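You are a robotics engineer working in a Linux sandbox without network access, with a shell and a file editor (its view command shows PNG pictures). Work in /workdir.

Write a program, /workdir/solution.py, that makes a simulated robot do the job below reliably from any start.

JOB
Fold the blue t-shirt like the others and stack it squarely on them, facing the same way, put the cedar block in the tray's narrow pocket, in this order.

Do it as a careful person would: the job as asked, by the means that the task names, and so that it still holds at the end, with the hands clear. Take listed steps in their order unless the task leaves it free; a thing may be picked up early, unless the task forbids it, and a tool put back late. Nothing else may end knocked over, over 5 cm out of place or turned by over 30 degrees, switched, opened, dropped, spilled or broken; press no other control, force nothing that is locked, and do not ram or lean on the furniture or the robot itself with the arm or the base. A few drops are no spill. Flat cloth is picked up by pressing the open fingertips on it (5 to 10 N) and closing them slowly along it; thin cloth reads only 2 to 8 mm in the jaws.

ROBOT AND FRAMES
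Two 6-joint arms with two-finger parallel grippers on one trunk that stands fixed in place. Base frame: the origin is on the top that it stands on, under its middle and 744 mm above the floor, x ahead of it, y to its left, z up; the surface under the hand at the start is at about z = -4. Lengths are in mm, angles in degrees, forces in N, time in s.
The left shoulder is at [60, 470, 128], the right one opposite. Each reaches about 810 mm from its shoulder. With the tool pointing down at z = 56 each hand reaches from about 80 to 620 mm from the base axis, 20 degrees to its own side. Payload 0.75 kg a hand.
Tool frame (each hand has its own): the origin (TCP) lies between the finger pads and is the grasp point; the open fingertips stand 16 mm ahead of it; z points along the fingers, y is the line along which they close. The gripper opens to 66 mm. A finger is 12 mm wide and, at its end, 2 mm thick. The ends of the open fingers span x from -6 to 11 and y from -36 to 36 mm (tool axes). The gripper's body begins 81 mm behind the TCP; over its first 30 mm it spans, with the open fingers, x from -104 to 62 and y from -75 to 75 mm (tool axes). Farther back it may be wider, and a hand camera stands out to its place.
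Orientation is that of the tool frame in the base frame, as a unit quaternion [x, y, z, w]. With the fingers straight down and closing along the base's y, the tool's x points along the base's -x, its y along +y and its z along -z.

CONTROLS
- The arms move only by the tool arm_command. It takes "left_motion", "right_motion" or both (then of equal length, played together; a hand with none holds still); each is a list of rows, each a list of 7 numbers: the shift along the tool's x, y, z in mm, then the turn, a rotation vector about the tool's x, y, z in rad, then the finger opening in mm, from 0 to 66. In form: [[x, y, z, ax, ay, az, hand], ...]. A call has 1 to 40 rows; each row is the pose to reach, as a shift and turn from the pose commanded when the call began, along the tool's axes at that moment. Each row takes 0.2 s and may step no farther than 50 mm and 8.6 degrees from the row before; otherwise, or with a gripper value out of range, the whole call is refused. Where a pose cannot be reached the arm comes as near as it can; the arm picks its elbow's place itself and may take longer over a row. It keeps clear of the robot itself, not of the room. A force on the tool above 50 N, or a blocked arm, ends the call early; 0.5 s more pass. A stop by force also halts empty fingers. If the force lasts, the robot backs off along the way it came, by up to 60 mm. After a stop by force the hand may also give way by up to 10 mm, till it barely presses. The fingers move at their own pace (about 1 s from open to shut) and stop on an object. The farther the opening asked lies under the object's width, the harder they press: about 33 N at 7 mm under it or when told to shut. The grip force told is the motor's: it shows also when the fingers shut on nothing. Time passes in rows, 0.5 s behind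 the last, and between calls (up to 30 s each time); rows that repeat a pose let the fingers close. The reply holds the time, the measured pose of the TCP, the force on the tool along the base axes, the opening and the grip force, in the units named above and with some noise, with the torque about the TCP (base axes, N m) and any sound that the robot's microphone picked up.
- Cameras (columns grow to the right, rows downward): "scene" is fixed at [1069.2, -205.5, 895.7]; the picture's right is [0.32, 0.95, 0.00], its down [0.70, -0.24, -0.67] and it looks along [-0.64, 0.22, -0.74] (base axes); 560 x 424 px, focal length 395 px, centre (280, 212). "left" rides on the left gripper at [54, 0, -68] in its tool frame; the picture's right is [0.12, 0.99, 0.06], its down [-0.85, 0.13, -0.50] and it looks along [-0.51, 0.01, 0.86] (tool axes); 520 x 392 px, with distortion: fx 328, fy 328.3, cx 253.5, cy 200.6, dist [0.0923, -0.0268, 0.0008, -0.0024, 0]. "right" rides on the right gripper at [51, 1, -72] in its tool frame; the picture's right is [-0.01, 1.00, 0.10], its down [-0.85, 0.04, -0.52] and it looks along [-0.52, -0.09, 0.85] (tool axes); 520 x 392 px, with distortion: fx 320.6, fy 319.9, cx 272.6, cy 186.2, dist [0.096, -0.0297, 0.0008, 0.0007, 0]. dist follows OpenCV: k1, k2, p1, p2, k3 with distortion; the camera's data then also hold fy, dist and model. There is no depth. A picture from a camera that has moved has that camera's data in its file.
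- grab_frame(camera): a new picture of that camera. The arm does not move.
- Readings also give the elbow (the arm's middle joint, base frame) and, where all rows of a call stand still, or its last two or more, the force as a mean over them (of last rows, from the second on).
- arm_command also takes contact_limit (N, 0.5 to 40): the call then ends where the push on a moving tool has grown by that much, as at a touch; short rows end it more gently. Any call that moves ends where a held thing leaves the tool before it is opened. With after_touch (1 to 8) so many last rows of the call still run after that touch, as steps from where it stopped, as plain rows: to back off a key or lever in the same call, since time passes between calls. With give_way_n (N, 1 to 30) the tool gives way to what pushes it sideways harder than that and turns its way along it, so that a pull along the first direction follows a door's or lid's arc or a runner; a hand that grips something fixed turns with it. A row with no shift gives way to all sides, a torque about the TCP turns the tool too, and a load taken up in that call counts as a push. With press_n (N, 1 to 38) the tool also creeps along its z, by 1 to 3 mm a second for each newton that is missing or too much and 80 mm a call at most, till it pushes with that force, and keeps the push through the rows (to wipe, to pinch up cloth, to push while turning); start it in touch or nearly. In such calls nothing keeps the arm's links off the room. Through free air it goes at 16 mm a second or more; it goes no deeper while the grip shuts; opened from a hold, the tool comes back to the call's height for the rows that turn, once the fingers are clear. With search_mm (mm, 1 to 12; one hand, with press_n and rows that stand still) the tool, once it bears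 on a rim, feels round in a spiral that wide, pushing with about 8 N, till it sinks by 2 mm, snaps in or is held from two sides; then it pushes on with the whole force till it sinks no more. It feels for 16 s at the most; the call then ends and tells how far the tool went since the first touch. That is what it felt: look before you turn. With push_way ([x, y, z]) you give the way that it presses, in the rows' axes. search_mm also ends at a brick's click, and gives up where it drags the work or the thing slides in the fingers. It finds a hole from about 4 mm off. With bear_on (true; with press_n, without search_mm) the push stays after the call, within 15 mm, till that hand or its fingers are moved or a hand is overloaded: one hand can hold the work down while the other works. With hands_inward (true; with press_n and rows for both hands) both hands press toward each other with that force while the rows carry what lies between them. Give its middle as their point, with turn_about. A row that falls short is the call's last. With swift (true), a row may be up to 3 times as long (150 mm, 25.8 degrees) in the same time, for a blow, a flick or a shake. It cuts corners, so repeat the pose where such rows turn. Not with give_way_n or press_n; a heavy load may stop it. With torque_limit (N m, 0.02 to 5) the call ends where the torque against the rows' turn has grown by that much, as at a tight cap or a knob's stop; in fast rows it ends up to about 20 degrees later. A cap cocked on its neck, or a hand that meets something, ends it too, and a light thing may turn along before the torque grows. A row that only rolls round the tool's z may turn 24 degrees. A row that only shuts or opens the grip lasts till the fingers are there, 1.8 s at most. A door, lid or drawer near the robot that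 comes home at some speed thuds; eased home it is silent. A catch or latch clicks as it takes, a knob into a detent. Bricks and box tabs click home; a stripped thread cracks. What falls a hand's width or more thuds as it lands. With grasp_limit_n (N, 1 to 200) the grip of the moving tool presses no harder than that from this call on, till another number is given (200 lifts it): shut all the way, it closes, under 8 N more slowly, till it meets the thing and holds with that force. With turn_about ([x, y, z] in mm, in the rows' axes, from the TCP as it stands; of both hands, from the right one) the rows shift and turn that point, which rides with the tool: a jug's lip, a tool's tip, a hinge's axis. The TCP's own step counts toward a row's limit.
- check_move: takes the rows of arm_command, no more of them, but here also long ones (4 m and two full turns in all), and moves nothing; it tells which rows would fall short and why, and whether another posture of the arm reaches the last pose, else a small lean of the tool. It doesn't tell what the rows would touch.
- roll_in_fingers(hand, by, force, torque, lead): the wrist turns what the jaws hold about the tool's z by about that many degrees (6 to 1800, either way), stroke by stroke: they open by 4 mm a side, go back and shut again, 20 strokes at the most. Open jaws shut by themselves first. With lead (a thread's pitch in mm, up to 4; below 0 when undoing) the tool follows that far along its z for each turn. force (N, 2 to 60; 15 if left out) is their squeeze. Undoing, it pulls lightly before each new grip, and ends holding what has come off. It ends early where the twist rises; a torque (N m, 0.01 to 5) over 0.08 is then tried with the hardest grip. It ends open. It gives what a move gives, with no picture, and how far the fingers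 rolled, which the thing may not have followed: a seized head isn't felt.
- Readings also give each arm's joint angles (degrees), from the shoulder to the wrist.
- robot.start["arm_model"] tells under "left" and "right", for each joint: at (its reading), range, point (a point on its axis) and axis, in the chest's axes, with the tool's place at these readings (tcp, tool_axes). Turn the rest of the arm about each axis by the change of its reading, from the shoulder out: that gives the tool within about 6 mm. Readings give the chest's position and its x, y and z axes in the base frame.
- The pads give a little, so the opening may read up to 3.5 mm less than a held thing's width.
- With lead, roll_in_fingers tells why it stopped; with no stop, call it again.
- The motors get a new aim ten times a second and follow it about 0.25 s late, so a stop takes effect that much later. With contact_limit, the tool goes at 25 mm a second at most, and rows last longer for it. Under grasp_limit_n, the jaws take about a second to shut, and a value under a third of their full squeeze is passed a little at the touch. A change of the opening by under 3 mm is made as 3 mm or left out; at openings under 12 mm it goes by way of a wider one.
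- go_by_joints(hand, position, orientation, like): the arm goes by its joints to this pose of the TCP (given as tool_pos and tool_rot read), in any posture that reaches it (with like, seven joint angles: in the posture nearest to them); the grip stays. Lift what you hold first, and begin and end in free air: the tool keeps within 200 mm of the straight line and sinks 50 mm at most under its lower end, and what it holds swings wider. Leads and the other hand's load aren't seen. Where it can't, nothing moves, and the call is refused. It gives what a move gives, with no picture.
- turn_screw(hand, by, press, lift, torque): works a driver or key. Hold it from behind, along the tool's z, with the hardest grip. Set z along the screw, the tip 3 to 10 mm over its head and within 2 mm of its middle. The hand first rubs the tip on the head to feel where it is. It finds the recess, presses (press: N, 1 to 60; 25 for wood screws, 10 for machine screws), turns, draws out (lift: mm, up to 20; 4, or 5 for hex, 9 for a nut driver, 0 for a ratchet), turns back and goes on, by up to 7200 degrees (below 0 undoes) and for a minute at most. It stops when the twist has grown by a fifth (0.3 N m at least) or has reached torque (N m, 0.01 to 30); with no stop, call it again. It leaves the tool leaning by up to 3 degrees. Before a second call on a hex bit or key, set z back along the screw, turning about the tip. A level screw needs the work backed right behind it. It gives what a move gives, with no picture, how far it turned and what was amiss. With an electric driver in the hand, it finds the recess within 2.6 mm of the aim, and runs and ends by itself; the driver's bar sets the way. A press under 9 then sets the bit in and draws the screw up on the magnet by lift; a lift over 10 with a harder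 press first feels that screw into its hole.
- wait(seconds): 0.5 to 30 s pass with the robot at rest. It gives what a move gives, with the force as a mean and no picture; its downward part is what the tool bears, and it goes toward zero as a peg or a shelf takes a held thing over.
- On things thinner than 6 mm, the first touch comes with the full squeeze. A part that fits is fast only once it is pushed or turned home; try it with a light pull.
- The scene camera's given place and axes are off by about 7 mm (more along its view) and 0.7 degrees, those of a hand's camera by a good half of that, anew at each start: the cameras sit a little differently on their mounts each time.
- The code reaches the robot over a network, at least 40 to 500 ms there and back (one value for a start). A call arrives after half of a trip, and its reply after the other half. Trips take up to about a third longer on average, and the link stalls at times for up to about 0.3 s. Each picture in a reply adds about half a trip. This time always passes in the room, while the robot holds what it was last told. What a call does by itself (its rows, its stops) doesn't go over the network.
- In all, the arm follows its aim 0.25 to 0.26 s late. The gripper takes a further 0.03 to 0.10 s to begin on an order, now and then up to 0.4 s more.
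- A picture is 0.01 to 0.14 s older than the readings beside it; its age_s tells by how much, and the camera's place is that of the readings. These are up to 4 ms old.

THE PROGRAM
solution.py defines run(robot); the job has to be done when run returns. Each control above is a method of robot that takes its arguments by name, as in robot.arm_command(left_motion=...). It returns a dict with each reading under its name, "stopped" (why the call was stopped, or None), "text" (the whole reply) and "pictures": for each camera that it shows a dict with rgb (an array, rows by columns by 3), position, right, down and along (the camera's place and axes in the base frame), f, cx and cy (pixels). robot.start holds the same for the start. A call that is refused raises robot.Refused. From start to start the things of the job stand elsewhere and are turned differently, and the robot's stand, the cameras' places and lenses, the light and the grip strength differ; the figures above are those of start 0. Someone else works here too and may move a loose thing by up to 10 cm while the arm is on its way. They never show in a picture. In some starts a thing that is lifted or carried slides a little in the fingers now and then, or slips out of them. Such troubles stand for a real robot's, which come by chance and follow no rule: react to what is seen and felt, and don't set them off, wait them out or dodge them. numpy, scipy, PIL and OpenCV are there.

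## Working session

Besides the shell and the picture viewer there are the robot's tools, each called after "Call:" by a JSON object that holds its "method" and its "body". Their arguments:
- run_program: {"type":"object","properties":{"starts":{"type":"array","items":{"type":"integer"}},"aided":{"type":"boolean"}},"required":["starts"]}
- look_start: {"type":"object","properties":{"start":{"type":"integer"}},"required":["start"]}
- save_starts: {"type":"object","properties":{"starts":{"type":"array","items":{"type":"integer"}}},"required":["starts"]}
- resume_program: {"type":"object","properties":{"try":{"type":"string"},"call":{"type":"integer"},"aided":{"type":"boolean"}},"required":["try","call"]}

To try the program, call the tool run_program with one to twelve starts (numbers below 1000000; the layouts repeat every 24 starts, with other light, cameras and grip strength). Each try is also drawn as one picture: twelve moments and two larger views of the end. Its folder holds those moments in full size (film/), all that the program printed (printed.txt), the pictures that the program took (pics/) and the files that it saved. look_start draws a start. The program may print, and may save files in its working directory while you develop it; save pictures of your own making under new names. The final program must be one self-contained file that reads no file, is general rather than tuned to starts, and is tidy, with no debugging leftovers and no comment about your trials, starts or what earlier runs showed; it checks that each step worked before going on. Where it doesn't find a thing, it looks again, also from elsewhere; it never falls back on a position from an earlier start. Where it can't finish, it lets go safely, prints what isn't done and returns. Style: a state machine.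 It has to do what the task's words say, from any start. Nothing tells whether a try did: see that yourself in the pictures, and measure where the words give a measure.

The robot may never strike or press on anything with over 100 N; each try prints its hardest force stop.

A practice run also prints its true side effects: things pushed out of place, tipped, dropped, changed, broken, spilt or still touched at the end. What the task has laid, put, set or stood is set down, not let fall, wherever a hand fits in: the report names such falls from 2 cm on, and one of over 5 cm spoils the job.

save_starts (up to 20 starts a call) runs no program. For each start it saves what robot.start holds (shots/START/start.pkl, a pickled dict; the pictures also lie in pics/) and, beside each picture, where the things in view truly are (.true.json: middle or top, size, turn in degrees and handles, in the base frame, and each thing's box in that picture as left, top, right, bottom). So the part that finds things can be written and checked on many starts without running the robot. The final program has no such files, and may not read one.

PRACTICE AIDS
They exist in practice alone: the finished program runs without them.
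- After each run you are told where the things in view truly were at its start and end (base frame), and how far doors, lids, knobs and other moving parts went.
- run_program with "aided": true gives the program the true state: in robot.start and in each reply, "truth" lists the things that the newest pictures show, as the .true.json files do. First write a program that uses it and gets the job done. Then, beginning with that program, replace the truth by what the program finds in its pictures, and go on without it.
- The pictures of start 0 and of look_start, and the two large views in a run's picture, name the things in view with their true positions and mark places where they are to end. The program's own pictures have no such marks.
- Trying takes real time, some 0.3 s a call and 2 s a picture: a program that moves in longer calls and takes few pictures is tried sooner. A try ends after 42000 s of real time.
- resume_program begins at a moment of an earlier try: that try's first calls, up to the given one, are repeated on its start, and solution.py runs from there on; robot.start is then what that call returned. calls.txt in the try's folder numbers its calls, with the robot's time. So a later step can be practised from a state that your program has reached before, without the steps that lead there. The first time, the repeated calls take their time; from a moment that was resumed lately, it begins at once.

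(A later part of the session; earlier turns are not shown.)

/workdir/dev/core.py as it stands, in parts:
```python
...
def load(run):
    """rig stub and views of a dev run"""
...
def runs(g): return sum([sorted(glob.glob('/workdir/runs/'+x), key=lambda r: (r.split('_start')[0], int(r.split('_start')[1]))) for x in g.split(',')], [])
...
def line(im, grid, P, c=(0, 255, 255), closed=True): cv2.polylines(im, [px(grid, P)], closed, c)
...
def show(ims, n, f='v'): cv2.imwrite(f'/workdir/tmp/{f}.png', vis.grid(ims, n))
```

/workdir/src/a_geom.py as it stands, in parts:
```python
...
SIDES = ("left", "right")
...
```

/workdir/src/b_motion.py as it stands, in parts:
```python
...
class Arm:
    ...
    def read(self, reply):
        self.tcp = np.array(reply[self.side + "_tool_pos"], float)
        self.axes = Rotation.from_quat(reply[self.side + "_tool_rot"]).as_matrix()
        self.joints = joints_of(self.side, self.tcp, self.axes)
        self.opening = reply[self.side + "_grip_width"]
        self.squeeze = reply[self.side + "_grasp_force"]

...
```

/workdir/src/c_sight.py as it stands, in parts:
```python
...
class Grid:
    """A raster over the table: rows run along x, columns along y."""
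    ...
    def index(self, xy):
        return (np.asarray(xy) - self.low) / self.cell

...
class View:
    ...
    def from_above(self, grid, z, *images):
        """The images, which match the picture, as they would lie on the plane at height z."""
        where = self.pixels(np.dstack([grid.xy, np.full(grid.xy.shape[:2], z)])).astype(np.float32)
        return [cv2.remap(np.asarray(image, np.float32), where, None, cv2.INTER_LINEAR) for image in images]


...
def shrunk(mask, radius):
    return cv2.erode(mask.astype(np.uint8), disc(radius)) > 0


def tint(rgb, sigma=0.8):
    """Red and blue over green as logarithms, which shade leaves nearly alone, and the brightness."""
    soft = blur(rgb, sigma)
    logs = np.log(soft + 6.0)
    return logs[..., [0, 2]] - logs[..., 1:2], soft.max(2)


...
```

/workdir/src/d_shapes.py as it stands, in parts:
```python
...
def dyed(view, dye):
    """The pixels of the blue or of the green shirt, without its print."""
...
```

```bash
cd /workdir/dev && cat packs.py measure.py ends.py
```

```text
"""packs.py runs : the package from the scene camera and from above"""
from core import *
ims=[]
for run in runs(sys.argv[1]):
    rig,V,L=load(run)
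    if 'check_stack' not in L['marks']: continue
    P=Box(**L['marks']['check_stack']['extra']['pile'])
    W=[v for v in V if v.label=='check_stack']
    g=Grid(P.middle-150,P.middle+150,1.0); im=mosaic(W,g,rig.table+62); line(im,g,P.corners()); text(im,run.split('start')[1]); ims.append(im)
    S=[v for v in V if v.camera=='scene']
    if S:
        v=S[-1]; u=np.ravel(v.pixels(at(P.middle,rig.table+50)[None])).astype(int)
        ims.append(cv2.resize(np.ascontiguousarray(v.rgb[u[1]-65:u[1]+65,u[0]-65:u[0]+65,::-1]).astype(np.uint8),(300,300),interpolation=cv2.INTER_CUBIC))
show(ims,4)
"""measure.py runs : the package against the pile, from the program's own last views"""
from core import *
for run in runs(sys.argv[1]):
    rig,V,L=load(run)
    if 'check_stack' not in L['marks']: print(run,'no stack'); continue
    P=Box(**L['marks']['check_stack']['extra']['pile'])
    top,h,o=folded_shirt(rig,[v for v in V if v.label=='check_stack'],'blue')
    m=P.local(top.middle); d=np.array([top.long-P.long,top.wide-P.wide])
    out=next(k for k in range(60) if top.holds(o.rim,k).all())
    print(run.split('start')[1],f'size {top.long:.0f}x{top.wide:.0f} pile {P.long:.0f}x{P.wide:.0f} off',m.round(),'worst edge',(abs(m)+abs(d)/2).round(),f'turn {wrap(top.angle-P.angle):.1f} sticks out {out} h {h:.0f}')
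import cv2,glob,sys,numpy as np
ims=[]
for r in sorted(glob.glob('/workdir/runs/'+sys.argv[1])):
    im=cv2.resize(cv2.imread(sorted(glob.glob(r+'/pics/*.png'))[-1]),(200,151)); cv2.putText(im,r[-4:],(4,14),0,.45,(0,255,255),1); ims.append(im)
cv2.imwrite('/workdir/tmp/v2.png',np.vstack([cv2.imread('/workdir/tmp/v.png')]+[np.hstack(ims[i:i+6]) for i in range(0,12,6)]))
```

```bash
cd /workdir/dev && python3 packs.py '058_*'; python3 measure.py '058_*'; python3 ends.py '058_*'
```

```text
5016 size 213x181 pile 213x181 off [ 7. -0.] worst edge [7. 0.] turn -3.7 sticks out 5 h 68
5017 size 208x182 pile 216x179 off [-10.   1.] worst edge [14.  2.] turn -1.2 sticks out 4 h 70
5020 size 209x183 pile 213x179 off [-7. -3.] worst edge [9. 5.] turn -2.1 sticks out 4 h 72
5022 size 209x177 pile 216x180 off [ 0. -1.] worst edge [4. 3.] turn -1.1 sticks out 6 h 72
5023 size 218x192 pile 215x180 off [-8. -5.] worst edge [10. 11.] turn -4.2 sticks out 6 h 68
5024 size 215x185 pile 216x179 off [-4. -2.] worst edge [4. 5.] turn -1.4 sticks out 5 h 70
5027 size 208x174 pile 215x178 off [ 0. -2.] worst edge [4. 4.] turn -2.0 sticks out 3 h 72
5028 size 209x181 pile 215x179 off [-5. -3.] worst edge [8. 5.] turn -1.3 sticks out 4 h 70
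/workdir/runs/058_start5031 no stack
5033 size 212x175 pile 216x181 off [-3.  1.] worst edge [5. 4.] turn -1.7 sticks out 5 h 70
/workdir/runs/058_start5037 no stack
5038 size 206x186 pile 213x179 off [2. 1.] worst edge [5. 5.] turn -6.0 sticks out 5 h 70
```

View /workdir/tmp/v2.png

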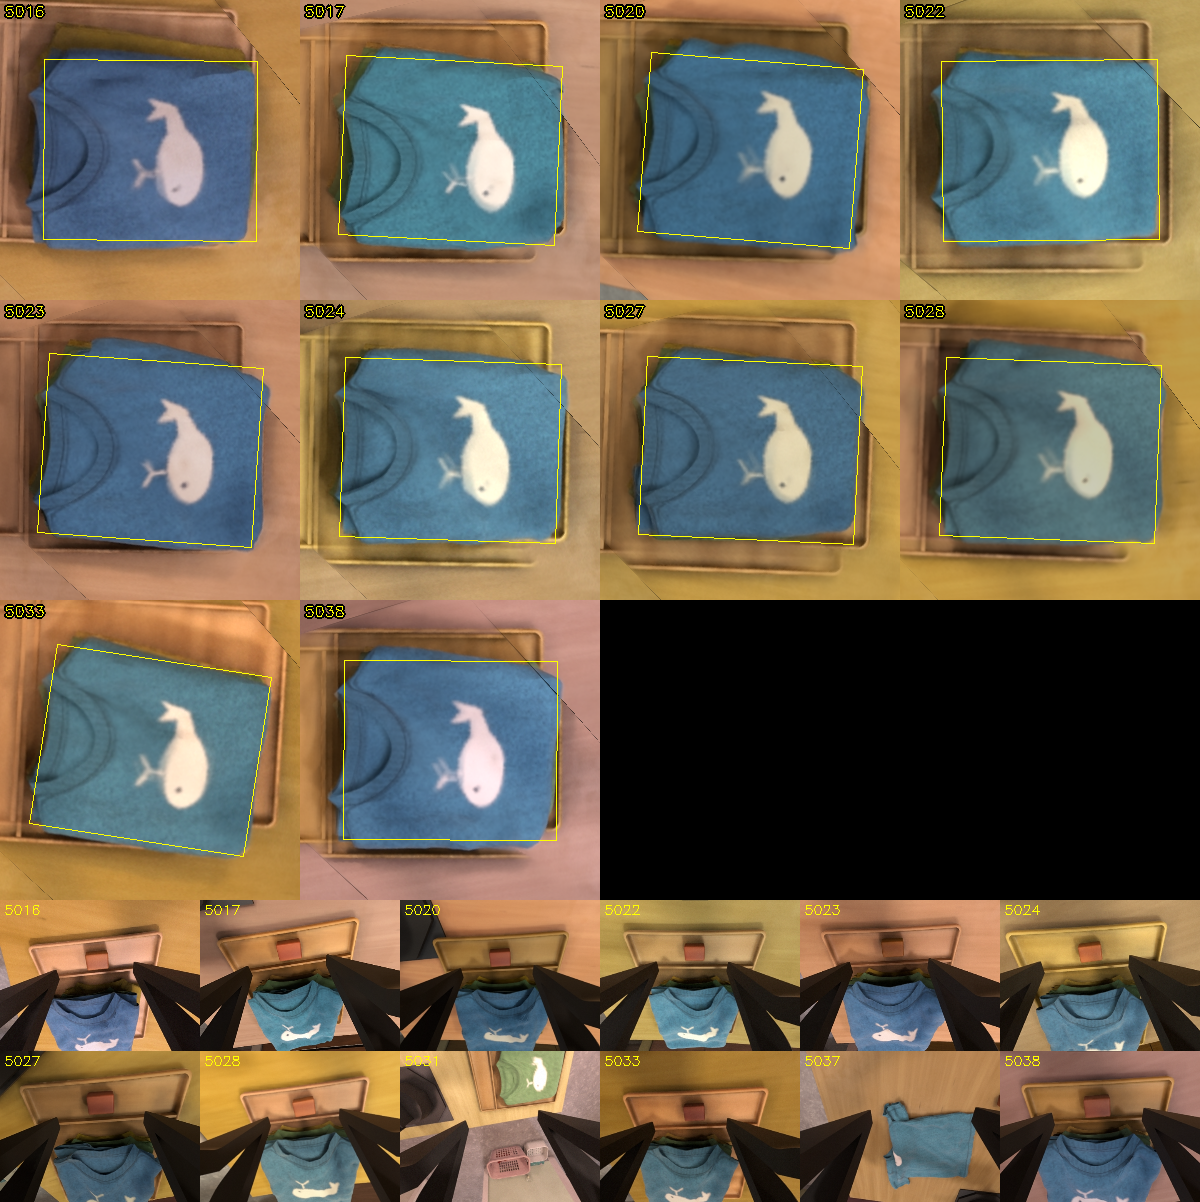

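Call:
{"method": "run_program", "body": {"starts": [5031,5037,6000,6001,6002,6003,6004,6005,6006,6007,6008,6009]}}

```text
start 5031: the program ran to its end; ended at 457 s after 322 calls; force stops 0; side effects: none; picture: runs/061_start5031/film.png
truly, at the start (base frame, mm): blue whale t-shirt middle [495.0, 348.0, 29.0], its own corners (two of the hem, then the upper outer ends) [[470.0, 326.0, 7.0], [496.0, 328.0, 0.0], [580.0, 287.0, -1.0], [435.0, 432.0, 0.0]], the middle of its top edge [530.0, 379.0, 0.0], 21% lying open; cedar block middle [354.0, 332.0, 9.0], turned -40.0 degrees; tray's narrow pocket top [338.0, -435.0, 3.0], turned 87.0 degrees; folded green t-shirt middle [497.0, -443.0, 33.0]; bamboo wardrobe tray middle [463.0, -441.0, 6.0], turned 87.0 degrees; folded yellow t-shirt middle [499.0, -441.0, 13.0]
truly, at the end (base frame, mm): blue whale t-shirt middle [513.0, -418.0, 53.0], its own corners (two of the hem, then the upper outer ends) [[397.0, -461.0, 43.0], [409.0, -380.0, 44.0], [477.0, -448.0, 53.0], [506.0, -363.0, 40.0]], the middle of its top edge [412.0, -429.0, 54.0], 26% lying open; cedar block middle [344.0, -427.0, 14.0], turned 92.0 degrees; tray's narrow pocket top [343.0, -428.0, 3.0], turned 93.0 degrees; folded green t-shirt middle [503.0, -422.0, 31.0]; bamboo wardrobe tray middle [468.0, -422.0, 6.0], turned 93.0 degrees; folded yellow t-shirt middle [505.0, -419.0, 13.0]
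Done.

start 5037: the program ran to its end; ended at 433 s after 295 calls; force stops 0; side effects: none; picture: runs/061_start5037/film.png
truly, at the start (base frame, mm): blue whale t-shirt middle [593.0, 334.0, 26.0], its own corners (two of the hem, then the upper outer ends) [[562.0, 321.0, 4.0], [588.0, 315.0, -3.0], [655.0, 250.0, -3.0], [561.0, 432.0, -3.0]], the middle of its top edge [636.0, 353.0, -3.0], 21% lying open; cedar block middle [419.0, 431.0, 7.0], turned -179.0 degrees; tray's narrow pocket top [323.0, -448.0, 1.0], turned 90.0 degrees; folded green t-shirt middle [479.0, -452.0, 31.0]; folded yellow t-shirt middle [481.0, -450.0, 11.0]; bamboo wardrobe tray middle [457.0, -447.0, 4.0], turned 90.0 degrees
truly, at the end (base frame, mm): blue whale t-shirt middle [500.0, -436.0, 51.0], its own corners (two of the hem, then the upper outer ends) [[388.0, -466.0, 42.0], [397.0, -383.0, 42.0], [471.0, -446.0, 53.0], [503.0, -392.0, 36.0]], the middle of its top edge [396.0, -449.0, 54.0], 29% lying open; cedar block middle [324.0, -440.0, 13.0], turned 92.0 degrees; tray's narrow pocket top [328.0, -439.0, 1.0], turned 92.0 degrees; folded green t-shirt middle [485.0, -439.0, 29.0]; bamboo wardrobe tray middle [462.0, -434.0, 4.0], turned 92.0 degrees; folded yellow t-shirt middle [487.0, -436.0, 10.0]
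Done.

start 6000: the program ran to its end; ended at 382 s after 267 calls; force stops 0; side effects: none; picture: runs/061_start6000/film.png
truly, at the start (base frame, mm): blue whale t-shirt middle [514.0, 416.0, 26.0], its own corners (two of the hem, then the upper outer ends) [[481.0, 406.0, 4.0], [507.0, 398.0, -3.0], [568.0, 327.0, -3.0], [492.0, 517.0, -3.0]], the middle of its top edge [558.0, 431.0, -3.0], 21% lying open; cedar block middle [304.0, 445.0, 7.0], turned -170.0 degrees; tray's narrow pocket top [366.0, -424.0, 1.0], turned 117.0 degrees; folded green t-shirt middle [508.0, -354.0, 30.0]; bamboo wardrobe tray middle [478.0, -368.0, 4.0], turned 117.0 degrees; folded yellow t-shirt middle [509.0, -351.0, 10.0]
truly, at the end (base frame, mm): blue whale t-shirt middle [518.0, -337.0, 49.0], its own corners (two of the hem, then the upper outer ends) [[438.0, -404.0, 41.0], [414.0, -339.0, 39.0], [495.0, -380.0, 50.0], [489.0, -297.0, 37.0]], the middle of its top edge [424.0, -393.0, 49.0], 28% lying open; cedar block middle [369.0, -418.0, 12.0], turned 118.0 degrees; tray's narrow pocket top [370.0, -416.0, 1.0], turned 118.0 degrees; folded green t-shirt middle [510.0, -342.0, 28.0]; bamboo wardrobe tray middle [480.0, -357.0, 4.0], turned 118.0 degrees; folded yellow t-shirt middle [511.0, -339.0, 9.0]
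Done.

start 6001: the program ran to its end; ended at 384 s after 267 calls; force stops 0; side effects: none; picture: runs/061_start6001/film.png
truly, at the start (base frame, mm): blue whale t-shirt middle [586.0, 343.0, 25.0], its own corners (two of the hem, then the upper outer ends) [[553.0, 335.0, 3.0], [578.0, 326.0, -4.0], [637.0, 253.0, -5.0], [567.0, 445.0, -4.0]], the middle of its top edge [631.0, 357.0, -4.0], 21% lying open; cedar block middle [399.0, 393.0, 6.0], turned -162.0 degrees; tray's narrow pocket top [235.0, -319.0, -1.0], turned 88.0 degrees; folded green t-shirt middle [395.0, -324.0, 29.0]; folded yellow t-shirt middle [397.0, -322.0, 9.0]; bamboo wardrobe tray middle [361.0, -322.0, 2.0], turned 88.0 degrees
truly, at the end (base frame, mm): blue whale t-shirt middle [412.0, -316.0, 50.0], its own corners (two of the hem, then the upper outer ends) [[315.0, -351.0, 40.0], [323.0, -264.0, 46.0], [377.0, -331.0, 52.0], [387.0, -270.0, 37.0]], the middle of its top edge [299.0, -328.0, 42.0], 29% lying open; cedar block middle [243.0, -317.0, 11.0], turned 90.0 degrees; tray's narrow pocket top [244.0, -315.0, -1.0], turned 91.0 degrees; folded green t-shirt middle [403.0, -314.0, 27.0]; folded yellow t-shirt middle [405.0, -311.0, 8.0]; bamboo wardrobe tray middle [369.0, -314.0, 2.0], turned 91.0 degrees
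Done.

start 6002: the program ran to its end; ended at 401 s after 285 calls; force stops 0; side effects: none; picture: runs/061_start6002/film.png
truly, at the start (base frame, mm): blue whale t-shirt middle [549.0, 512.0, 26.0], its own corners (two of the hem, then the upper outer ends) [[520.0, 495.0, 4.0], [546.0, 493.0, -3.0], [621.0, 436.0, -4.0], [507.0, 606.0, -3.0]], the middle of its top edge [590.0, 536.0, -3.0], 21% lying open; cedar block middle [386.0, 394.0, 5.0], turned 167.0 degrees; tray's narrow pocket top [393.0, -342.0, 0.0], turned 98.0 degrees; folded green t-shirt middle [551.0, -321.0, 30.0]; bamboo wardrobe tray middle [517.0, -325.0, 3.0], turned 98.0 degrees; folded yellow t-shirt middle [553.0, -318.0, 10.0]
truly, at the end (base frame, mm): blue whale t-shirt middle [565.0, -306.0, 50.0], its own corners (two of the hem, then the upper outer ends) [[457.0, -345.0, 41.0], [461.0, -290.0, 41.0], [542.0, -361.0, 47.0], [540.0, -263.0, 39.0]], the middle of its top edge [459.0, -313.0, 49.0], 27% lying open; cedar block middle [396.0, -321.0, 10.0], turned 99.0 degrees; tray's narrow pocket top [395.0, -320.0, 0.0], turned 99.0 degrees; folded green t-shirt middle [555.0, -302.0, 28.0]; bamboo wardrobe tray middle [519.0, -300.0, 3.0], turned 99.0 degrees; folded yellow t-shirt middle [557.0, -299.0, 9.0]
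Done.

start 6003: the program ran to its end; ended at 418 s after 278 calls; force stops 0; side effects: none; picture: runs/061_start6003/film.png
truly, at the start (base frame, mm): blue whale t-shirt middle [405.0, 506.0, 22.0], its own corners (two of the hem, then the upper outer ends) [[376.0, 488.0, 0.0], [403.0, 487.0, -7.0], [480.0, 434.0, -7.0], [356.0, 597.0, -7.0]], the middle of its top edge [444.0, 532.0, -7.0], 22% lying open; cedar block middle [215.0, 395.0, 3.0], turned -7.0 degrees; tray's narrow pocket top [382.0, -286.0, -3.0], turned 67.0 degrees; folded green t-shirt middle [525.0, -346.0, 26.0]; bamboo wardrobe tray middle [495.0, -333.0, 0.0], turned 67.0 degrees; folded yellow t-shirt middle [528.0, -345.0, 6.0]
truly, at the end (base frame, mm): blue whale t-shirt middle [551.0, -339.0, 46.0], its own corners (two of the hem, then the upper outer ends) [[456.0, -317.0, 38.0], [471.0, -271.0, 37.0], [513.0, -360.0, 50.0], [554.0, -281.0, 33.0]], the middle of its top edge [446.0, -300.0, 51.0], 27% lying open; cedar block middle [391.0, -276.0, 7.0], turned -111.0 degrees; tray's narrow pocket top [393.0, -275.0, -3.0], turned 70.0 degrees; folded green t-shirt middle [539.0, -330.0, 24.0]; bamboo wardrobe tray middle [508.0, -317.0, 0.0], turned 70.0 degrees; folded yellow t-shirt middle [542.0, -329.0, 6.0]
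Done.

start 6004: the program ran to its end; ended at 80 s after 68 calls; force stops 0; side effects: none; picture: runs/061_start6004/film.png
truly, at the start (base frame, mm): blue whale t-shirt middle [507.0, 362.0, 27.0], its own corners (two of the hem, then the upper outer ends) [[475.0, 353.0, 5.0], [500.0, 344.0, -2.0], [559.0, 271.0, -2.0], [488.0, 464.0, -2.0]], the middle of its top edge [553.0, 375.0, -2.0], 21% lying open; cedar block middle [326.0, 426.0, 7.0], turned -29.0 degrees; tray's narrow pocket top [164.0, -270.0, 1.0], turned 86.0 degrees; folded green t-shirt middle [321.0, -283.0, 31.0]; folded yellow t-shirt middle [323.0, -280.0, 11.0]; bamboo wardrobe tray middle [288.0, -279.0, 4.0], turned 86.0 degrees
truly, at the end (base frame, mm): blue whale t-shirt middle [507.0, 362.0, 27.0], its own corners (two of the hem, then the upper outer ends) [[475.0, 353.0, 5.0], [500.0, 344.0, -2.0], [559.0, 271.0, -2.0], [488.0, 464.0, -2.0]], the middle of its top edge [553.0, 375.0, -2.0], 21% lying open; cedar block middle [326.0, 426.0, 7.0], turned -29.0 degrees; tray's narrow pocket top [164.0, -270.0, 1.0], turned 86.0 degrees; folded green t-shirt middle [321.0, -283.0, 31.0]; folded yellow t-shirt middle [323.0, -280.0, 11.0]; bamboo wardrobe tray middle [288.0, -279.0, 4.0], turned 86.0 degrees
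survey: the right hand cannot reach [477. 333. 217.]
survey: the right hand cannot reach [476. 330. 217.]
survey: the right hand cannot reach [477. 332. 217.]
Not done: the blue shirt is not folded squarely on the pile; the cedar block is not in the tray's narrow pocket

start 6005: the program ran to its end; ended at 488 s after 267 calls; force stops 0; side effects: none; picture: runs/061_start6005/film.png
truly, at the start (base frame, mm): blue whale t-shirt middle [446.0, 331.0, 29.0], its own corners (two of the hem, then the upper outer ends) [[418.0, 311.0, 7.0], [445.0, 312.0, 0.0], [525.0, 263.0, 0.0], [394.0, 420.0, 0.0]], the middle of its top edge [484.0, 359.0, 0.0], 21% lying open; cedar block middle [347.0, 244.0, 9.0], turned -105.0 degrees; tray's narrow pocket top [310.0, -286.0, 3.0], turned 52.0 degrees; folded green t-shirt middle [423.0, -377.0, 33.0]; folded yellow t-shirt middle [426.0, -376.0, 13.0]; bamboo wardrobe tray middle [402.0, -358.0, 6.0], turned 52.0 degrees
truly, at the end (base frame, mm): blue whale t-shirt middle [428.0, -386.0, 52.0], its own corners (two of the hem, then the upper outer ends) [[317.0, -332.0, 41.0], [391.0, -280.0, 44.0], [400.0, -397.0, 52.0], [423.0, -335.0, 41.0]], the middle of its top edge [345.0, -315.0, 55.0], 30% lying open; cedar block middle [326.0, -290.0, 13.0], turned 51.0 degrees; tray's narrow pocket top [319.0, -285.0, 3.0], turned 54.0 degrees; folded green t-shirt middle [430.0, -380.0, 31.0]; folded yellow t-shirt middle [434.0, -379.0, 12.0]; bamboo wardrobe tray middle [414.0, -354.0, 6.0], turned 54.0 degrees
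Done.

start 6006: the program ran to its end; ended at 84 s after 68 calls; force stops 0; side effects: none; picture: runs/061_start6006/film.png
truly, at the start (base frame, mm): blue whale t-shirt middle [384.0, 557.0, 27.0], its own corners (two of the hem, then the upper outer ends) [[360.0, 533.0, 5.0], [386.0, 538.0, -2.0], [474.0, 505.0, -2.0], [316.0, 635.0, -2.0]], the middle of its top edge [416.0, 591.0, -1.0], 21% lying open; cedar block middle [208.0, 496.0, 7.0], turned -57.0 degrees; tray's narrow pocket top [372.0, -263.0, 2.0], turned 106.0 degrees; bamboo wardrobe tray middle [499.0, -227.0, 5.0], turned 106.0 degrees; folded green t-shirt middle [533.0, -218.0, 32.0]; folded yellow t-shirt middle [534.0, -215.0, 12.0]
truly, at the end (base frame, mm): blue whale t-shirt middle [384.0, 557.0, 27.0], its own corners (two of the hem, then the upper outer ends) [[360.0, 533.0, 5.0], [386.0, 538.0, -2.0], [474.0, 505.0, -2.0], [316.0, 635.0, -2.0]], the middle of its top edge [416.0, 591.0, -1.0], 21% lying open; cedar block middle [208.0, 496.0, 7.0], turned -57.0 degrees; tray's narrow pocket top [372.0, -263.0, 2.0], turned 106.0 degrees; bamboo wardrobe tray middle [499.0, -227.0, 5.0], turned 106.0 degrees; folded green t-shirt middle [533.0, -218.0, 32.0]; folded yellow t-shirt middle [534.0, -215.0, 12.0]
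survey: the right hand cannot reach [438. 232. 214.]
survey: the right hand cannot reach [440. 227. 214.]
survey: the right hand cannot reach [439. 229. 214.]
Not done: the blue shirt is not folded squarely on the pile; the cedar block is not in the tray's narrow pocket

start 6007: the program ran to its end; ended at 510 s after 351 calls; force stops 0; side effects: none; picture: runs/061_start6007/film.png
truly, at the start (base frame, mm): blue whale t-shirt middle [611.0, 355.0, 28.0], its own corners (two of the hem, then the upper outer ends) [[582.0, 336.0, 6.0], [609.0, 336.0, -1.0], [688.0, 285.0, -2.0], [560.0, 445.0, -1.0]], the middle of its top edge [649.0, 382.0, -1.0], 21% lying open; cedar block middle [449.0, 430.0, 8.0], turned 146.0 degrees; tray's narrow pocket top [327.0, -396.0, 2.0], turned 88.0 degrees
truly, at the end (base frame, mm): blue whale t-shirt middle [497.0, -398.0, 53.0], its own corners (two of the hem, then the upper outer ends) [[393.0, -422.0, 43.0], [405.0, -359.0, 43.0], [464.0, -419.0, 56.0], [474.0, -353.0, 39.0]], the middle of its top edge [389.0, -402.0, 49.0], 26% lying open; cedar block middle [341.0, -395.0, 12.0], turned -93.0 degrees; tray's narrow pocket top [331.0, -393.0, 2.0], turned 89.0 degrees; folded green t-shirt middle [482.0, -397.0, 30.0]; bamboo wardrobe tray middle [450.0, -395.0, 5.0], turned 89.0 degrees; folded yellow t-shirt middle [484.0, -394.0, 11.0]
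park_block: the cedar block is not in sight
park_block: the cedar block is not in sight
park_block: the cedar block is not in sight
Done.

start 6008: the program ran to its end; ended at 499 s after 314 calls; force stops 0; side effects: none; picture: runs/061_start6008/film.png
truly, at the start (base frame, mm): blue whale t-shirt middle [427.0, 371.0, 25.0], its own corners (two of the hem, then the upper outer ends) [[393.0, 370.0, 3.0], [416.0, 356.0, -4.0], [457.0, 272.0, -4.0], [430.0, 475.0, -4.0]], the middle of its top edge [474.0, 375.0, -4.0], 21% lying open; cedar block middle [335.0, 411.0, 5.0], turned -22.0 degrees; tray's narrow pocket top [336.0, -322.0, 0.0], turned 80.0 degrees; folded green t-shirt middle [495.0, -352.0, 29.0]; bamboo wardrobe tray middle [462.0, -345.0, 3.0], turned 80.0 degrees; folded yellow t-shirt middle [498.0, -350.0, 9.0]
truly, at the end (base frame, mm): blue whale t-shirt middle [522.0, -351.0, 49.0], its own corners (two of the hem, then the upper outer ends) [[427.0, -351.0, 41.0], [447.0, -288.0, 48.0], [474.0, -387.0, 46.0], [518.0, -295.0, 35.0]], the middle of its top edge [415.0, -328.0, 42.0], 26% lying open; cedar block middle [346.0, -316.0, 10.0], turned 171.0 degrees; tray's narrow pocket top [346.0, -315.0, 0.0], turned 82.0 degrees; folded green t-shirt middle [508.0, -344.0, 28.0]; bamboo wardrobe tray middle [473.0, -333.0, 3.0], turned 82.0 degrees; folded yellow t-shirt middle [511.0, -342.0, 9.0]
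place_block: the cedar block is not in sight
Done.

start 6009: the program ran to its end; ended at 383 s after 272 calls; force stops 0; side effects: none; picture: runs/061_start6009/film.png
truly, at the start (base frame, mm): blue whale t-shirt middle [418.0, 425.0, 23.0], its own corners (two of the hem, then the upper outer ends) [[387.0, 411.0, 1.0], [413.0, 406.0, -6.0], [482.0, 343.0, -6.0], [384.0, 522.0, -6.0]], the middle of its top edge [460.0, 445.0, -6.0], 22% lying open; cedar block middle [249.0, 303.0, 5.0], turned 10.0 degrees; tray's narrow pocket top [234.0, -342.0, -2.0], turned 92.0 degrees; folded green t-shirt middle [399.0, -339.0, 27.0]; folded yellow t-shirt middle [401.0, -336.0, 8.0]; bamboo wardrobe tray middle [364.0, -339.0, 1.0], turned 92.0 degrees
truly, at the end (base frame, mm): blue whale t-shirt middle [419.0, -324.0, 48.0], its own corners (two of the hem, then the upper outer ends) [[309.0, -366.0, 38.0], [325.0, -279.0, 41.0], [390.0, -357.0, 48.0], [403.0, -281.0, 35.0]], the middle of its top edge [313.0, -330.0, 46.0], 27% lying open; cedar block middle [239.0, -338.0, 10.0], turned -86.0 degrees; tray's narrow pocket top [240.0, -337.0, -2.0], turned 94.0 degrees; folded green t-shirt middle [406.0, -327.0, 26.0]; folded yellow t-shirt middle [408.0, -325.0, 7.0]; bamboo wardrobe tray middle [369.0, -327.0, 1.0], turned 94.0 degrees
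Done.
```

Call:
{"method": "save_starts", "body": {"starts": [6000,6001,6002,6003,6004,6005,6006,6007,6008,6009]}}

```text
shots/6000: start.pkl, pics/000_scene.true.json, pics/000_right.true.json, pics/000_left.true.json
shots/6001: start.pkl, pics/000_scene.true.json, pics/000_right.true.json, pics/000_left.true.json
shots/6002: start.pkl, pics/000_scene.true.json, pics/000_right.true.json, pics/000_left.true.json
shots/6003: start.pkl, pics/000_scene.true.json, pics/000_right.true.json, pics/000_left.true.json
shots/6004: start.pkl, pics/000_scene.true.json, pics/000_right.true.json, pics/000_left.true.json
shots/6005: start.pkl, pics/000_scene.true.json, pics/000_right.true.json, pics/000_left.true.json
shots/6006: start.pkl, pics/000_scene.true.json, pics/000_right.true.json, pics/000_left.true.json
shots/6007: start.pkl, pics/000_scene.true.json, pics/000_right.true.json, pics/000_left.true.json
shots/6008: start.pkl, pics/000_scene.true.json, pics/000_right.true.json, pics/000_left.true.json
shots/6009: start.pkl, pics/000_scene.true.json, pics/000_right.true.json, pics/000_left.true.json
```

```bash
cd /workdir && ls runs | grep ^061 | timeout 560 xargs -P2 -n1 python3 dev/replay.py
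```

```text
/workdir/runs/061_start5037
Done.
/workdir/runs/061_start5031
Done.
/workdir/runs/061_start6000
Done.
/workdir/runs/061_start6001
Done.
/workdir/runs/061_start6002
diverged at 270 check_move
/workdir/runs/061_start6003
Done.
/workdir/runs/061_start6004
survey: the right hand cannot reach [477. 334. 217.]
survey: the right hand cannot reach [476. 330. 217.]
survey: the right hand cannot reach [477. 332. 217.]
Not done: the blue shirt is not folded squarely on the pile; the cedar block is not in the tray's narrow pocket
/workdir/runs/061_start6006
survey: the right hand cannot reach [437. 231. 214.]
survey: the right hand cannot reach [440. 226. 214.]
survey: the right hand cannot reach [438. 228. 214.]
Not done: the blue shirt is not folded squarely on the pile; the cedar block is not in the tray's narrow pocket
/workdir/runs/061_start6005
Done.
/workdir/runs/061_start6007
park_block: the cedar block is not in sight
park_block: the cedar block is not in sight
park_block: the cedar block is not in sight
Done.
/workdir/runs/061_start6008
place_block: the cedar block is not in sight
Done.
/workdir/runs/061_start6009
Done.
```

```bash
cd /workdir/dev && cat > t4.py <<'E'
from core import *
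np.set_printoptions(precision=2)
ims=[]
for r in ('6004','6006'):
    rig,V,L=load('/workdir/runs/061_start'+r)
    S=[v for v in V if v.label=='survey']
    print(len(S),[a.wood for a in rig.arms.values()])
    for v in S[:2]:
        im=v.rgb.astype(np.uint8)[...,::-1].copy()
        for d,c in(('green',(0,0,255)),('blue',(255,0,255))):
            m=dyed(v,d); cs=cv2.findContours(m.astype(np.uint8),cv2.RETR_LIST,cv2.CHAIN_APPROX_NONE)[0]; cv2.drawContours(im,cs,-1,c,1); print(v.camera,d,m.sum(),np.median(tint(v.rgb)[0][m],0) if m.any() else '')
        ims.append(im)
show(ims,2)
E
python3 t4.py
```

```text
2 [array([ 0.22, -0.64], dtype=float32), array([ 0.21, -0.7 ], dtype=float32)]
left green 30984 [ 0.11 -0.21]
left blue 5092 [-0.44 -0.02]
right green 14677 [-0.16 -0.71]
right blue 0 
2 [array([ 0.29, -0.3 ], dtype=float32), array([ 0.32, -0.34], dtype=float32)]
left green 18095 [-0.03 -0.19]
left blue 13354 [-0.44  0.04]
right green 4283 [-0.18 -0.46]
right blue 0 
```

View /workdir/tmp/v.png

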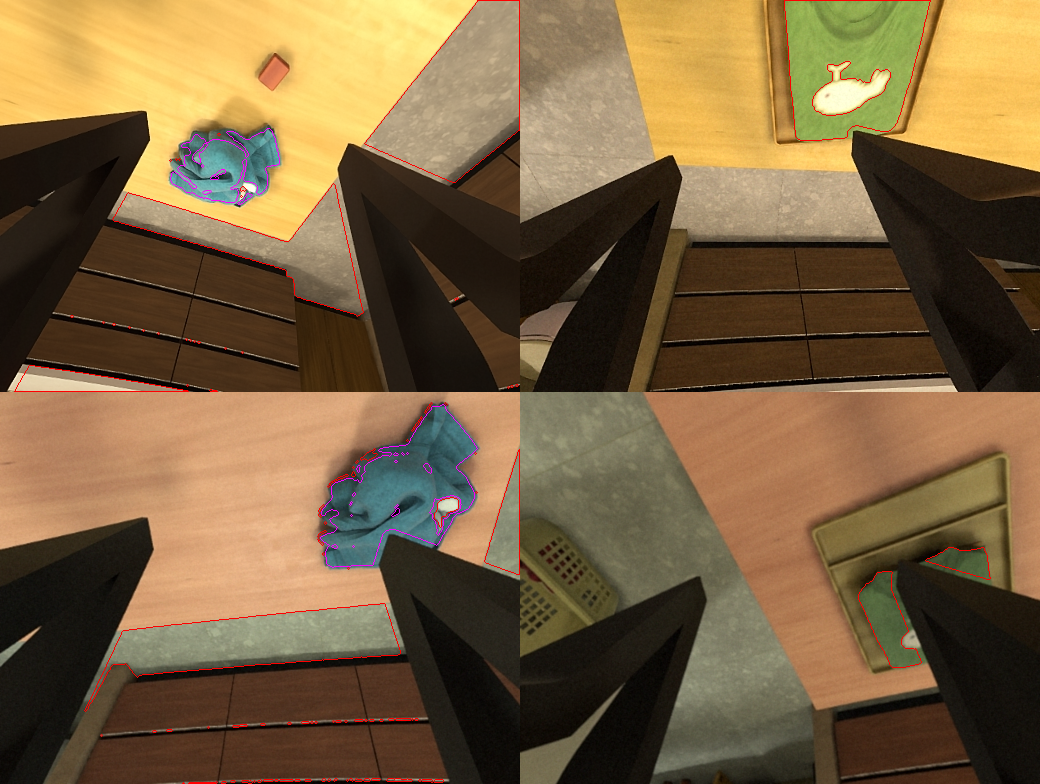

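```bash
cd /workdir && ls shots | wc -l; cat dev/greens.py; cat shots/6004/pics/000_right.true.json | head -c 1200; echo; cat shots/6004/pics/000_right.json; df -h /workdir | tail -1
```

```text
126
from core import *
R=[]
for run in runs('04[1258]_*,05[0468]_*'):
    if not os.path.exists(run+'/log.pkl'): continue
    try: rig,V,L=load(run)
    except Exception: continue
    W=[v for v in V if v.state=='survey' and v.camera=='right'][:4]
    for v in W:
        c,b=tint(v.rgb); g=-(c[...,0]*1.0+c[...,1]*0.25); g[v.arm.hidden|(b<40)|(c[...,1]-c[...,0]>0.22)]=-9
        s=ndimage.minimum_filter(g,7); own=np.median(c[s>np.percentile(s,99.3)-.08],0)
        R.append((int(run.split('start')[1]),*v.arm.wood,*own,dyed(v,'green').sum()))
np.save('/workdir/tmp/greens.npy',R)
{"time_s": 0.0, "things": [{"name": "blue whale t-shirt", "centre": [507.0, 362.0, 27.0], "corners": [[599.0, 415.0, 2.0], [416.0, 446.0, 15.0], [418.0, 347.0, 70.0], [570.0, 252.0, -2.0]], "top_z": 97.0, "own_corners": [[475.0, 353.0, 5.0], [500.0, 344.0, -2.0], [559.0, 271.0, -2.0], [488.0, 464.0, -2.0]], "lies_open": 0.21, "neck": [553.0, 375.0, -2.0]}, {"name": "cedar block", "centre": [326.0, 426.0, 7.0], "size": [39.0, 29.0, 22.0], "yaw": -29.0, "tilt": 0, "foot_top_z": [-3.0, 18.0]}, {"name": "tray's narrow pocket", "top": [164.0, -270.0, 1.0], "size": [222.0, 55.0], "yaw": 86.0}, {"name": "folded green t-shirt", "centre": [321.0, -283.0, 31.0], "corners": [[430.0, -358.0, 32.0], [439.0, -219.0, 32.0], [238.0, -184.0, 37.0], [226.0, -369.0, 37.0]], "top_z": 42.0, "box": [342, -7, 536, 88]}, {"name": "folded yellow t-shirt", "centre": [323.0, -280.0, 11.0], "corners": [[431.0, -357.0, 14.0], [442.0, -219.0, 13.0], [243.0, -180.0, 18.0], [228.0, -365.0, 19.0]], "top_z": 21.0, "box": [336, -2, 350, 81]},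 {"name": "bamboo wardrobe tray", "centre": [288.0, -279.0, 4.0], "size": [238.0, 317.0, 16.0], "yaw": 86.0, "tilt": 0, "foot_top_z": [-3.0, 12.0], "box": [297, -7, 536, 106]}]}
{"position": [346.0, -460.4, 270.2], "right": [0.0996, 0.9937, 0.0518], "down": [0.7944, -0.1107, 0.5972], "along": [0.5992, -0.0183, -0.8004], "f": 267.3, "cx": 264.3, "cy": 196.9, "fy": 266.8, "dist": [0.0646, -0.0177, -0.0007, 0.0025, 0], "model": "radial", "age_s": 0.037}/dev/vda        252G   23G   59G  29% /
```

```bash
cd /workdir/dev && cat > cols.py <<'E'
from core import *
import json
R={}
def med(W,grid,z,mask,lo=25,hi=240):
    P=[]
    for v in W:
        c,b=tint(v.rgb); c,ok=v.from_above(grid,z,c,~v.arm.hidden&(b>lo)&(b<hi)); P.append(c[mask&(ok>.99)])
    P=np.concatenate(P) if P else []
    return np.median(P,0) if len(P)>30 else np.full(2,np.nan)
for run in runs('04[258]_*,05[0468]_*,061_*')[int(sys.argv[1])::2]:
    n=run.split('start')[1]
    try: rig,V,L=load(run)
    except Exception: continue
    T={}
    for f in glob.glob(f'/workdir/shots/{n}/pics/*true.json'): T.update({t['name']:t for t in json.load(open(f))['things']})
    if 'folded green t-shirt' not in T or 'blue whale t-shirt' not in T: continue
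    g=Grid((0,-900),(1000,900),8.0)
    near=lambda k,r,key='centre': np.linalg.norm(g.xy-T[k][key][:2],axis=2)<r
    for h in SIDES:
        W=[v for v in V if v.camera==h and v.label in('gauge','survey','park_block','draw_out')]
        G=[v for v in W if v.label=='gauge']; f=shrunk(rig.arms[h].hidden,12)
        m=np.log(np.mean([v.rgb[f].mean(0) for v in G],0))
        R[n,h]=dict(wood=rig.arms[h].wood,finger=m[[0,2]]-m[1],green=med(W,g,40,near('folded green t-shirt',60)),blue=med(W,g,40,near('blue whale t-shirt',45)),
            tray=med(W,g,3,near("tray's narrow pocket",20,'top')),floor=med(W,g,0,(abs(g.xy[...,1])>790)&(g.xy[...,0]<600)))
pickle.dump(R,open(f'/workdir/tmp/cols{sys.argv[1]}.pkl','wb'))
E
(python3 cols.py 0 & python3 cols.py 1; wait); cat > colp.py <<'E'
import pickle,numpy as np,cv2
R={**pickle.load(open('/workdir/tmp/cols0.pkl','rb')),**pickle.load(open('/workdir/tmp/cols1.pkl','rb'))}
C=dict(wood=(0,140,255),green=(0,160,0),blue=(255,0,0),tray=(0,0,160),floor=(120,120,120),finger=(0,0,0))
ims=[]
for ref in(None,'finger'):
    im=np.full((800,800,3),255,np.uint8); p=lambda c:(int(480+c[0]*400),int(280-c[1]*400))
    for t in np.arange(-1.4,1.1,.2): cv2.line(im,p((t,-2)),p((t,2)),(225,)*3 if abs(t)>.01 else (0,0,0)); cv2.line(im,p((-2,t)),p((2,t)),(225,)*3 if abs(t)>.01 else (0,0,0))
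    for k,col in C.items():
        X=np.array([d[k]-(d[ref] if ref else 0) for d in R.values()]); X=X[np.isfinite(X[:,0])]
        print(ref,k,len(X),X.mean(0).round(2),X.std(0).round(3))
        for x in X: cv2.circle(im,p(x),3,col,-1)
    ims.append(im)
cv2.imwrite('/workdir/tmp/v.png',np.hstack(ims))
E
python3 colp.py
```

```text
None wood 126 [ 0.26 -0.4 ] [0.076 0.191]
None green 126 [-0.12 -0.39] [0.083 0.082]
None blue 125 [-0.35  0.13] [0.104 0.085]
None tray 120 [ 0.29 -0.45] [0.086 0.104]
None floor 126 [ 0.21 -0.22] [0.108 0.129]
None finger 126 [ 0.28 -0.34] [0.059 0.074]
finger wood 126 [-0.01 -0.06] [0.071 0.171]
finger green 126 [-0.4  -0.05] [0.071 0.077]
finger blue 125 [-0.63  0.47] [0.09  0.087]
finger tray 120 [ 0.01 -0.12] [0.073 0.102]
finger floor 126 [-0.07  0.12] [0.093 0.122]
finger finger 126 [0. 0.] [0. 0.]
```

View /workdir/tmp/v.png

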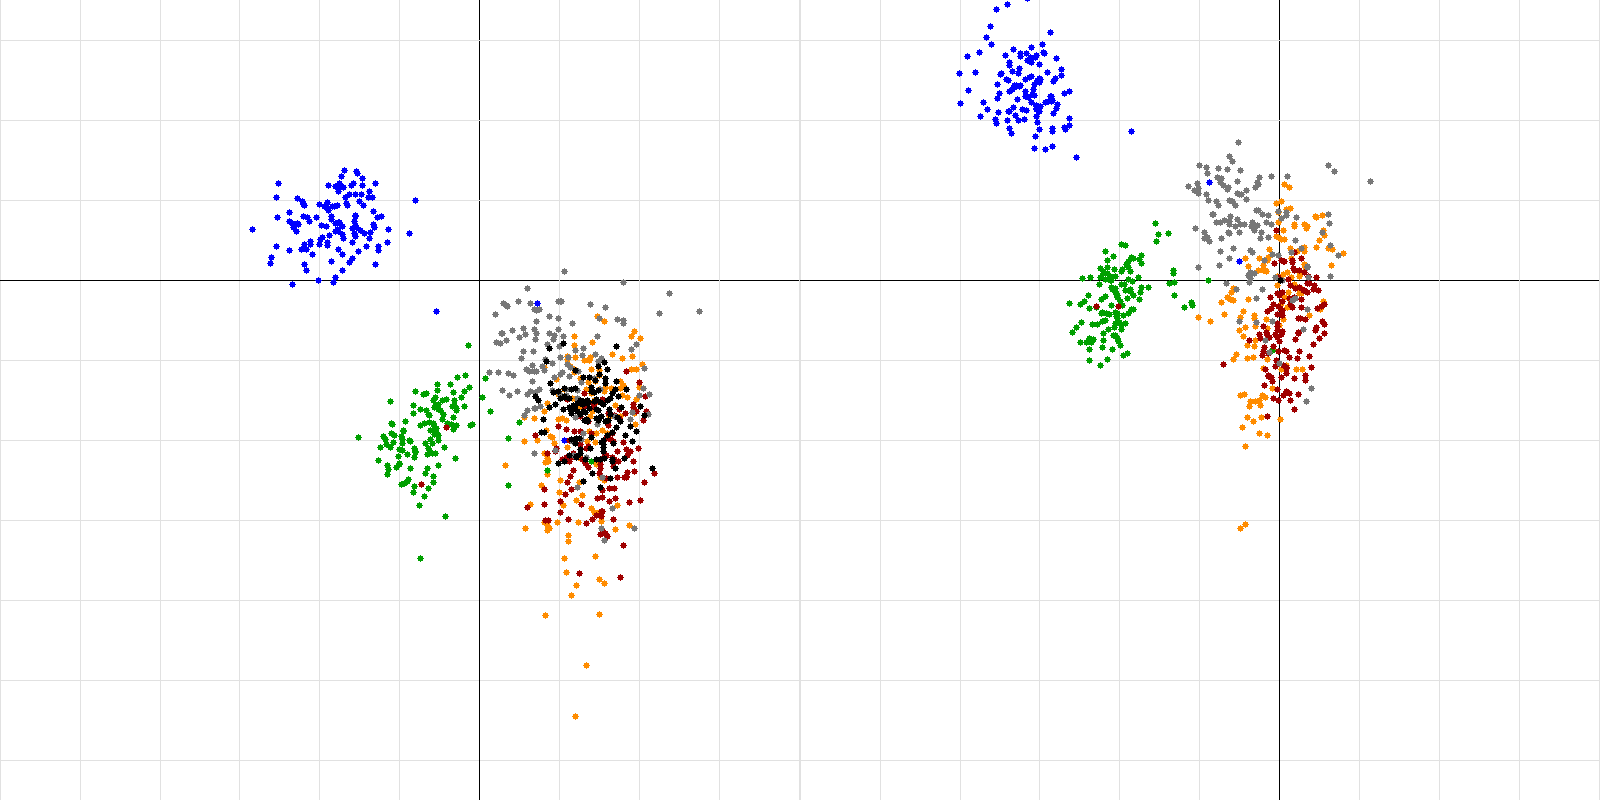

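```bash
cd /workdir/dev && cat > cols2.py <<'E'
from core import *
R={}
for run in runs('04[258]_*,05[0468]_*,061_*')[int(sys.argv[1])::2]:
    n=run.split('/')[-1]
    try: rig,V,L=load(run)
    except Exception: continue
    F={}
    for h in SIDES:
        G=[v for v in V if v.label=='gauge' and v.camera==h]; f=shrunk(rig.arms[h].hidden,12)
        if not G: break
        m=np.log(np.mean([v.rgb[f].mean(0) for v in G],0)); F[h]=m[[0,2]]-m[1]
    if len(F)<2: continue
    S=[v for v in V if v.label=='survey']
    pos=([v for v in S if v.camera=='right'][-3:] if n!='058_start5031' else S[1:2])+[v for v in V if v.state=='fetch_tray'][-4:]
    neg=S[:1]+[v for v in V if v.state=='draw_out' and v.camera=='left'][:3]+[v for v in V if v.state=='check_stack']
    def pack(v):
        c,b=tint(v.rgb); ok=~(v.arm.hidden|(b<.1*np.percentile(b,85)))
        return dict(c=c[::2,::2].astype(np.float16),b=b[::2,::2].astype(np.uint8),ok=ok[::2,::2],wood=v.arm.wood,f=F[v.camera],n=v.n,s=v.state)
    R[n]=[list(map(pack,pos)),list(map(pack,neg))]
pickle.dump(R,open(f'/workdir/tmp/colv{sys.argv[1]}.pkl','wb'))
E
(python3 cols2.py 0 & python3 cols2.py 1; wait); cat > cole.py <<'E'
import pickle,numpy as np,cv2
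from scipy import ndimage
np.set_printoptions(precision=2,suppress=True,linewidth=200)
R={**pickle.load(open('/workdir/tmp/colv0.pkl','rb')),**pickle.load(open('/workdir/tmp/colv1.pkl','rb'))}
nb=lambda r,b: np.where(b-r<.05,0,-9)
D={'now':lambda r,b,w,f: np.minimum(w[0]-r-.13,-b-.4*r-.19),
 'now+notblue':lambda r,b,w,f: np.minimum(w[0]-r-.13,-b-.4*r-.19)+nb(r,b),
 'f':lambda r,b,w,f: f[0]-r+nb(r,b),
 'f.2':lambda r,b,w,f: f[0]-r+.2*(f[1]-b)+nb(r,b),
 'fmin':lambda r,b,w,f: f[0]-r+np.minimum(.5*(f[1]-b),0)+nb(r,b),
 'fmin2':lambda r,b,w,f: .6*f[0]+.11-r+np.minimum(.5*(f[1]-b),0)+nb(r,b),
 'fw':lambda r,b,w,f: .5*f[0]+.5*w[0]-r+np.minimum(.5*(f[1]-b),0)+nb(r,b),
 'fw2':lambda r,b,w,f: .5*f[0]+.25*w[0]+.07-r+np.minimum(.6*(-.3-b),0)+nb(r,b),
 'fw3':lambda r,b,w,f: np.minimum(w[0]-r+.12,f[0]-r+.5*(f[1]-b))+nb(r,b),
 'fw4':lambda r,b,w,f: np.minimum(w[0]-r+.12,f[0]-r+.5*(-.33-b))+nb(r,b),
}
def best(v,d):
    c=v['c'].astype(np.float32); a=d(c[...,0],c[...,1],v['wood'],v['f']).astype(np.float32); a[~v['ok']|(v['b']>=235)]=-9
    return np.percentile(cv2.erode(a,np.ones((3,3))),99.3)
for k,d in D.items():
    P=sorted((round(float(min(best(v,d) for v in p)),2),n[-4:]) for n,(p,q) in R.items() if p); N=sorted((round(float(max(best(v,d) for v in q)),2),n[-4:]) for n,(p,q) in R.items() if q)[::-1]
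    print(k,'\n  pos',P[:5],np.median([p[0] for p in P]),'\n  neg',N[:5],np.median([p[0] for p in N]))
E
python3 cole.py
```

```text
now 
  pos [(0.08, '5031'), (0.09, '5031'), (0.13, '5016'), (0.16, '1014'), (0.16, '4012')] 0.28500000000000003 
  neg [(0.07, '4009'), (0.07, '4008'), (0.07, '3022'), (0.06, '3020'), (0.06, '3016')] -0.04
now+notblue 
  pos [(0.08, '5031'), (0.09, '5031'), (0.13, '5016'), (0.16, '1014'), (0.16, '4012')] 0.28500000000000003 
  neg [(0.07, '4008'), (0.07, '3022'), (0.06, '3020'), (0.06, '3016'), (0.06, '3014')] -0.04
f 
  pos [(0.37, '4027'), (0.39, '1028'), (0.39, '4012'), (0.39, '6006'), (0.4, '4018')] 0.46 
  neg [(0.28, '3002'), (0.26, '5037'), (0.26, '3015'), (0.26, '3014'), (0.26, '3007')] 0.21
f.2 
  pos [(0.39, '4027'), (0.39, '6006'), (0.41, '1028'), (0.41, '4012'), (0.42, '1026')] 0.48 
  neg [(0.24, '1011'), (0.22, '1029'), (0.22, '1008'), (0.21, '3015'), (0.21, '3002')] 0.165
fmin 
  pos [(0.37, '4027'), (0.38, '6006'), (0.39, '1028'), (0.39, '4012'), (0.4, '4018')] 0.46 
  neg [(0.19, '3015'), (0.19, '1029'), (0.18, '5031'), (0.18, '5031'), (0.17, '4015')] 0.12
fmin2 
  pos [(0.37, '4012'), (0.38, '6001'), (0.39, '4027'), (0.39, '5031'), (0.4, '4018')] 0.46 
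  neg [(0.18, '1029'), (0.17, '5022'), (0.17, '4015'), (0.17, '4014'), (0.16, '5031')] 0.12
fw 
  pos [(0.31, '5031'), (0.32, '5031'), (0.34, '4012'), (0.36, '1028'), (0.36, '6001')] 0.45 
  neg [(0.2, '3020'), (0.19, '3008'), (0.18, '3007'), (0.17, '5020'), (0.17, '4008')] 0.1
fw2 
  pos [(0.35, '5031'), (0.36, '4012'), (0.36, '5031'), (0.37, '6001'), (0.39, '4027')] 0.45 
  neg [(0.2, '3022'), (0.19, '6006'), (0.19, '3020'), (0.18, '3021'), (0.18, '3014')] 0.12
fw3 
  pos [(0.33, '5031'), (0.34, '5031'), (0.38, '6006'), (0.4, '4027'), (0.41, '4012')] 0.505 
  neg [(0.21, '4009'), (0.2, '3015'), (0.2, '3014'), (0.18, '4031'), (0.18, '4017')] 0.14
fw4 
  pos [(0.33, '5031'), (0.34, '5031'), (0.37, '4027'), (0.4, '4012'), (0.4, '5016')] 0.5 
  neg [(0.26, '3014'), (0.23, '3021'), (0.21, '2003'), (0.2, '4009'), (0.2, '4008')] 0.14
```

```bash
cd /workdir/dev && sed -e "s/^    pos=.*/    pos=[v for v in V if v.state=='draw_out' and v.camera=='left'][1:4]+[v for v in V if v.state=='check_stack']+[v for v in V if v.state=='inspect'][6:10]/" -e "s/^    neg=.*/    neg=S[1:2]+[v for v in S if v.camera=='right'][-2:-1]/" -e 's/colv/colb/' cols2.py > cols3.py && (python3 cols3.py 0 & python3 cols3.py 1; wait); python3 - <<'E'
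s=open('cole.py').read().replace('colv','colb').replace("|(v['b']>=235)","")
a=s.index('D={'); b=s.index('def best')
exec(s[:a]+"""D={'raw':lambda r,b,w,f: b-r,'f':lambda r,b,w,f: b-r-f[1]+f[0],'f.5':lambda r,b,w,f: b-r+.5*(-f[1]+f[0]),
'min':lambda r,b,w,f: np.minimum(b-r-f[1]+f[0],2*(f[0]-r))}
"""+s[b:])
E
```

```text
raw 
  pos [(-0.21, '1013'), (0.35, '5028'), (0.36, '1026'), (0.39, '6005'), (0.4, '5033')] 0.53 
  neg [(0.07, '3006'), (0.03, '3013'), (-0.01, '3008'), (-0.02, '6009'), (-0.02, '4013')] -0.15
f 
  pos [(0.41, '1013'), (0.95, '4027'), (0.98, '1019'), (0.98, '4012'), (0.98, '4025')] 1.14 
  neg [(0.6, '3014'), (0.58, '4014'), (0.56, '3015'), (0.55, '5031'), (0.55, '3007')] 0.45
f.5 
  pos [(0.1, '1013'), (0.68, '1026'), (0.69, '6005'), (0.7, '4012'), (0.7, '4027')] 0.85 
  neg [(0.25, '5031'), (0.25, '3006'), (0.24, '4014'), (0.23, '4008'), (0.23, '3017')] 0.15
min 
  pos [(0.3, '1013'), (0.95, '4027'), (0.98, '1019'), (0.98, '4012'), (0.98, '4025')] 1.14 
  neg [(0.55, '5031'), (0.54, '3014'), (0.5, '5027'), (0.5, '3007'), (0.49, '3015')] 0.4
```

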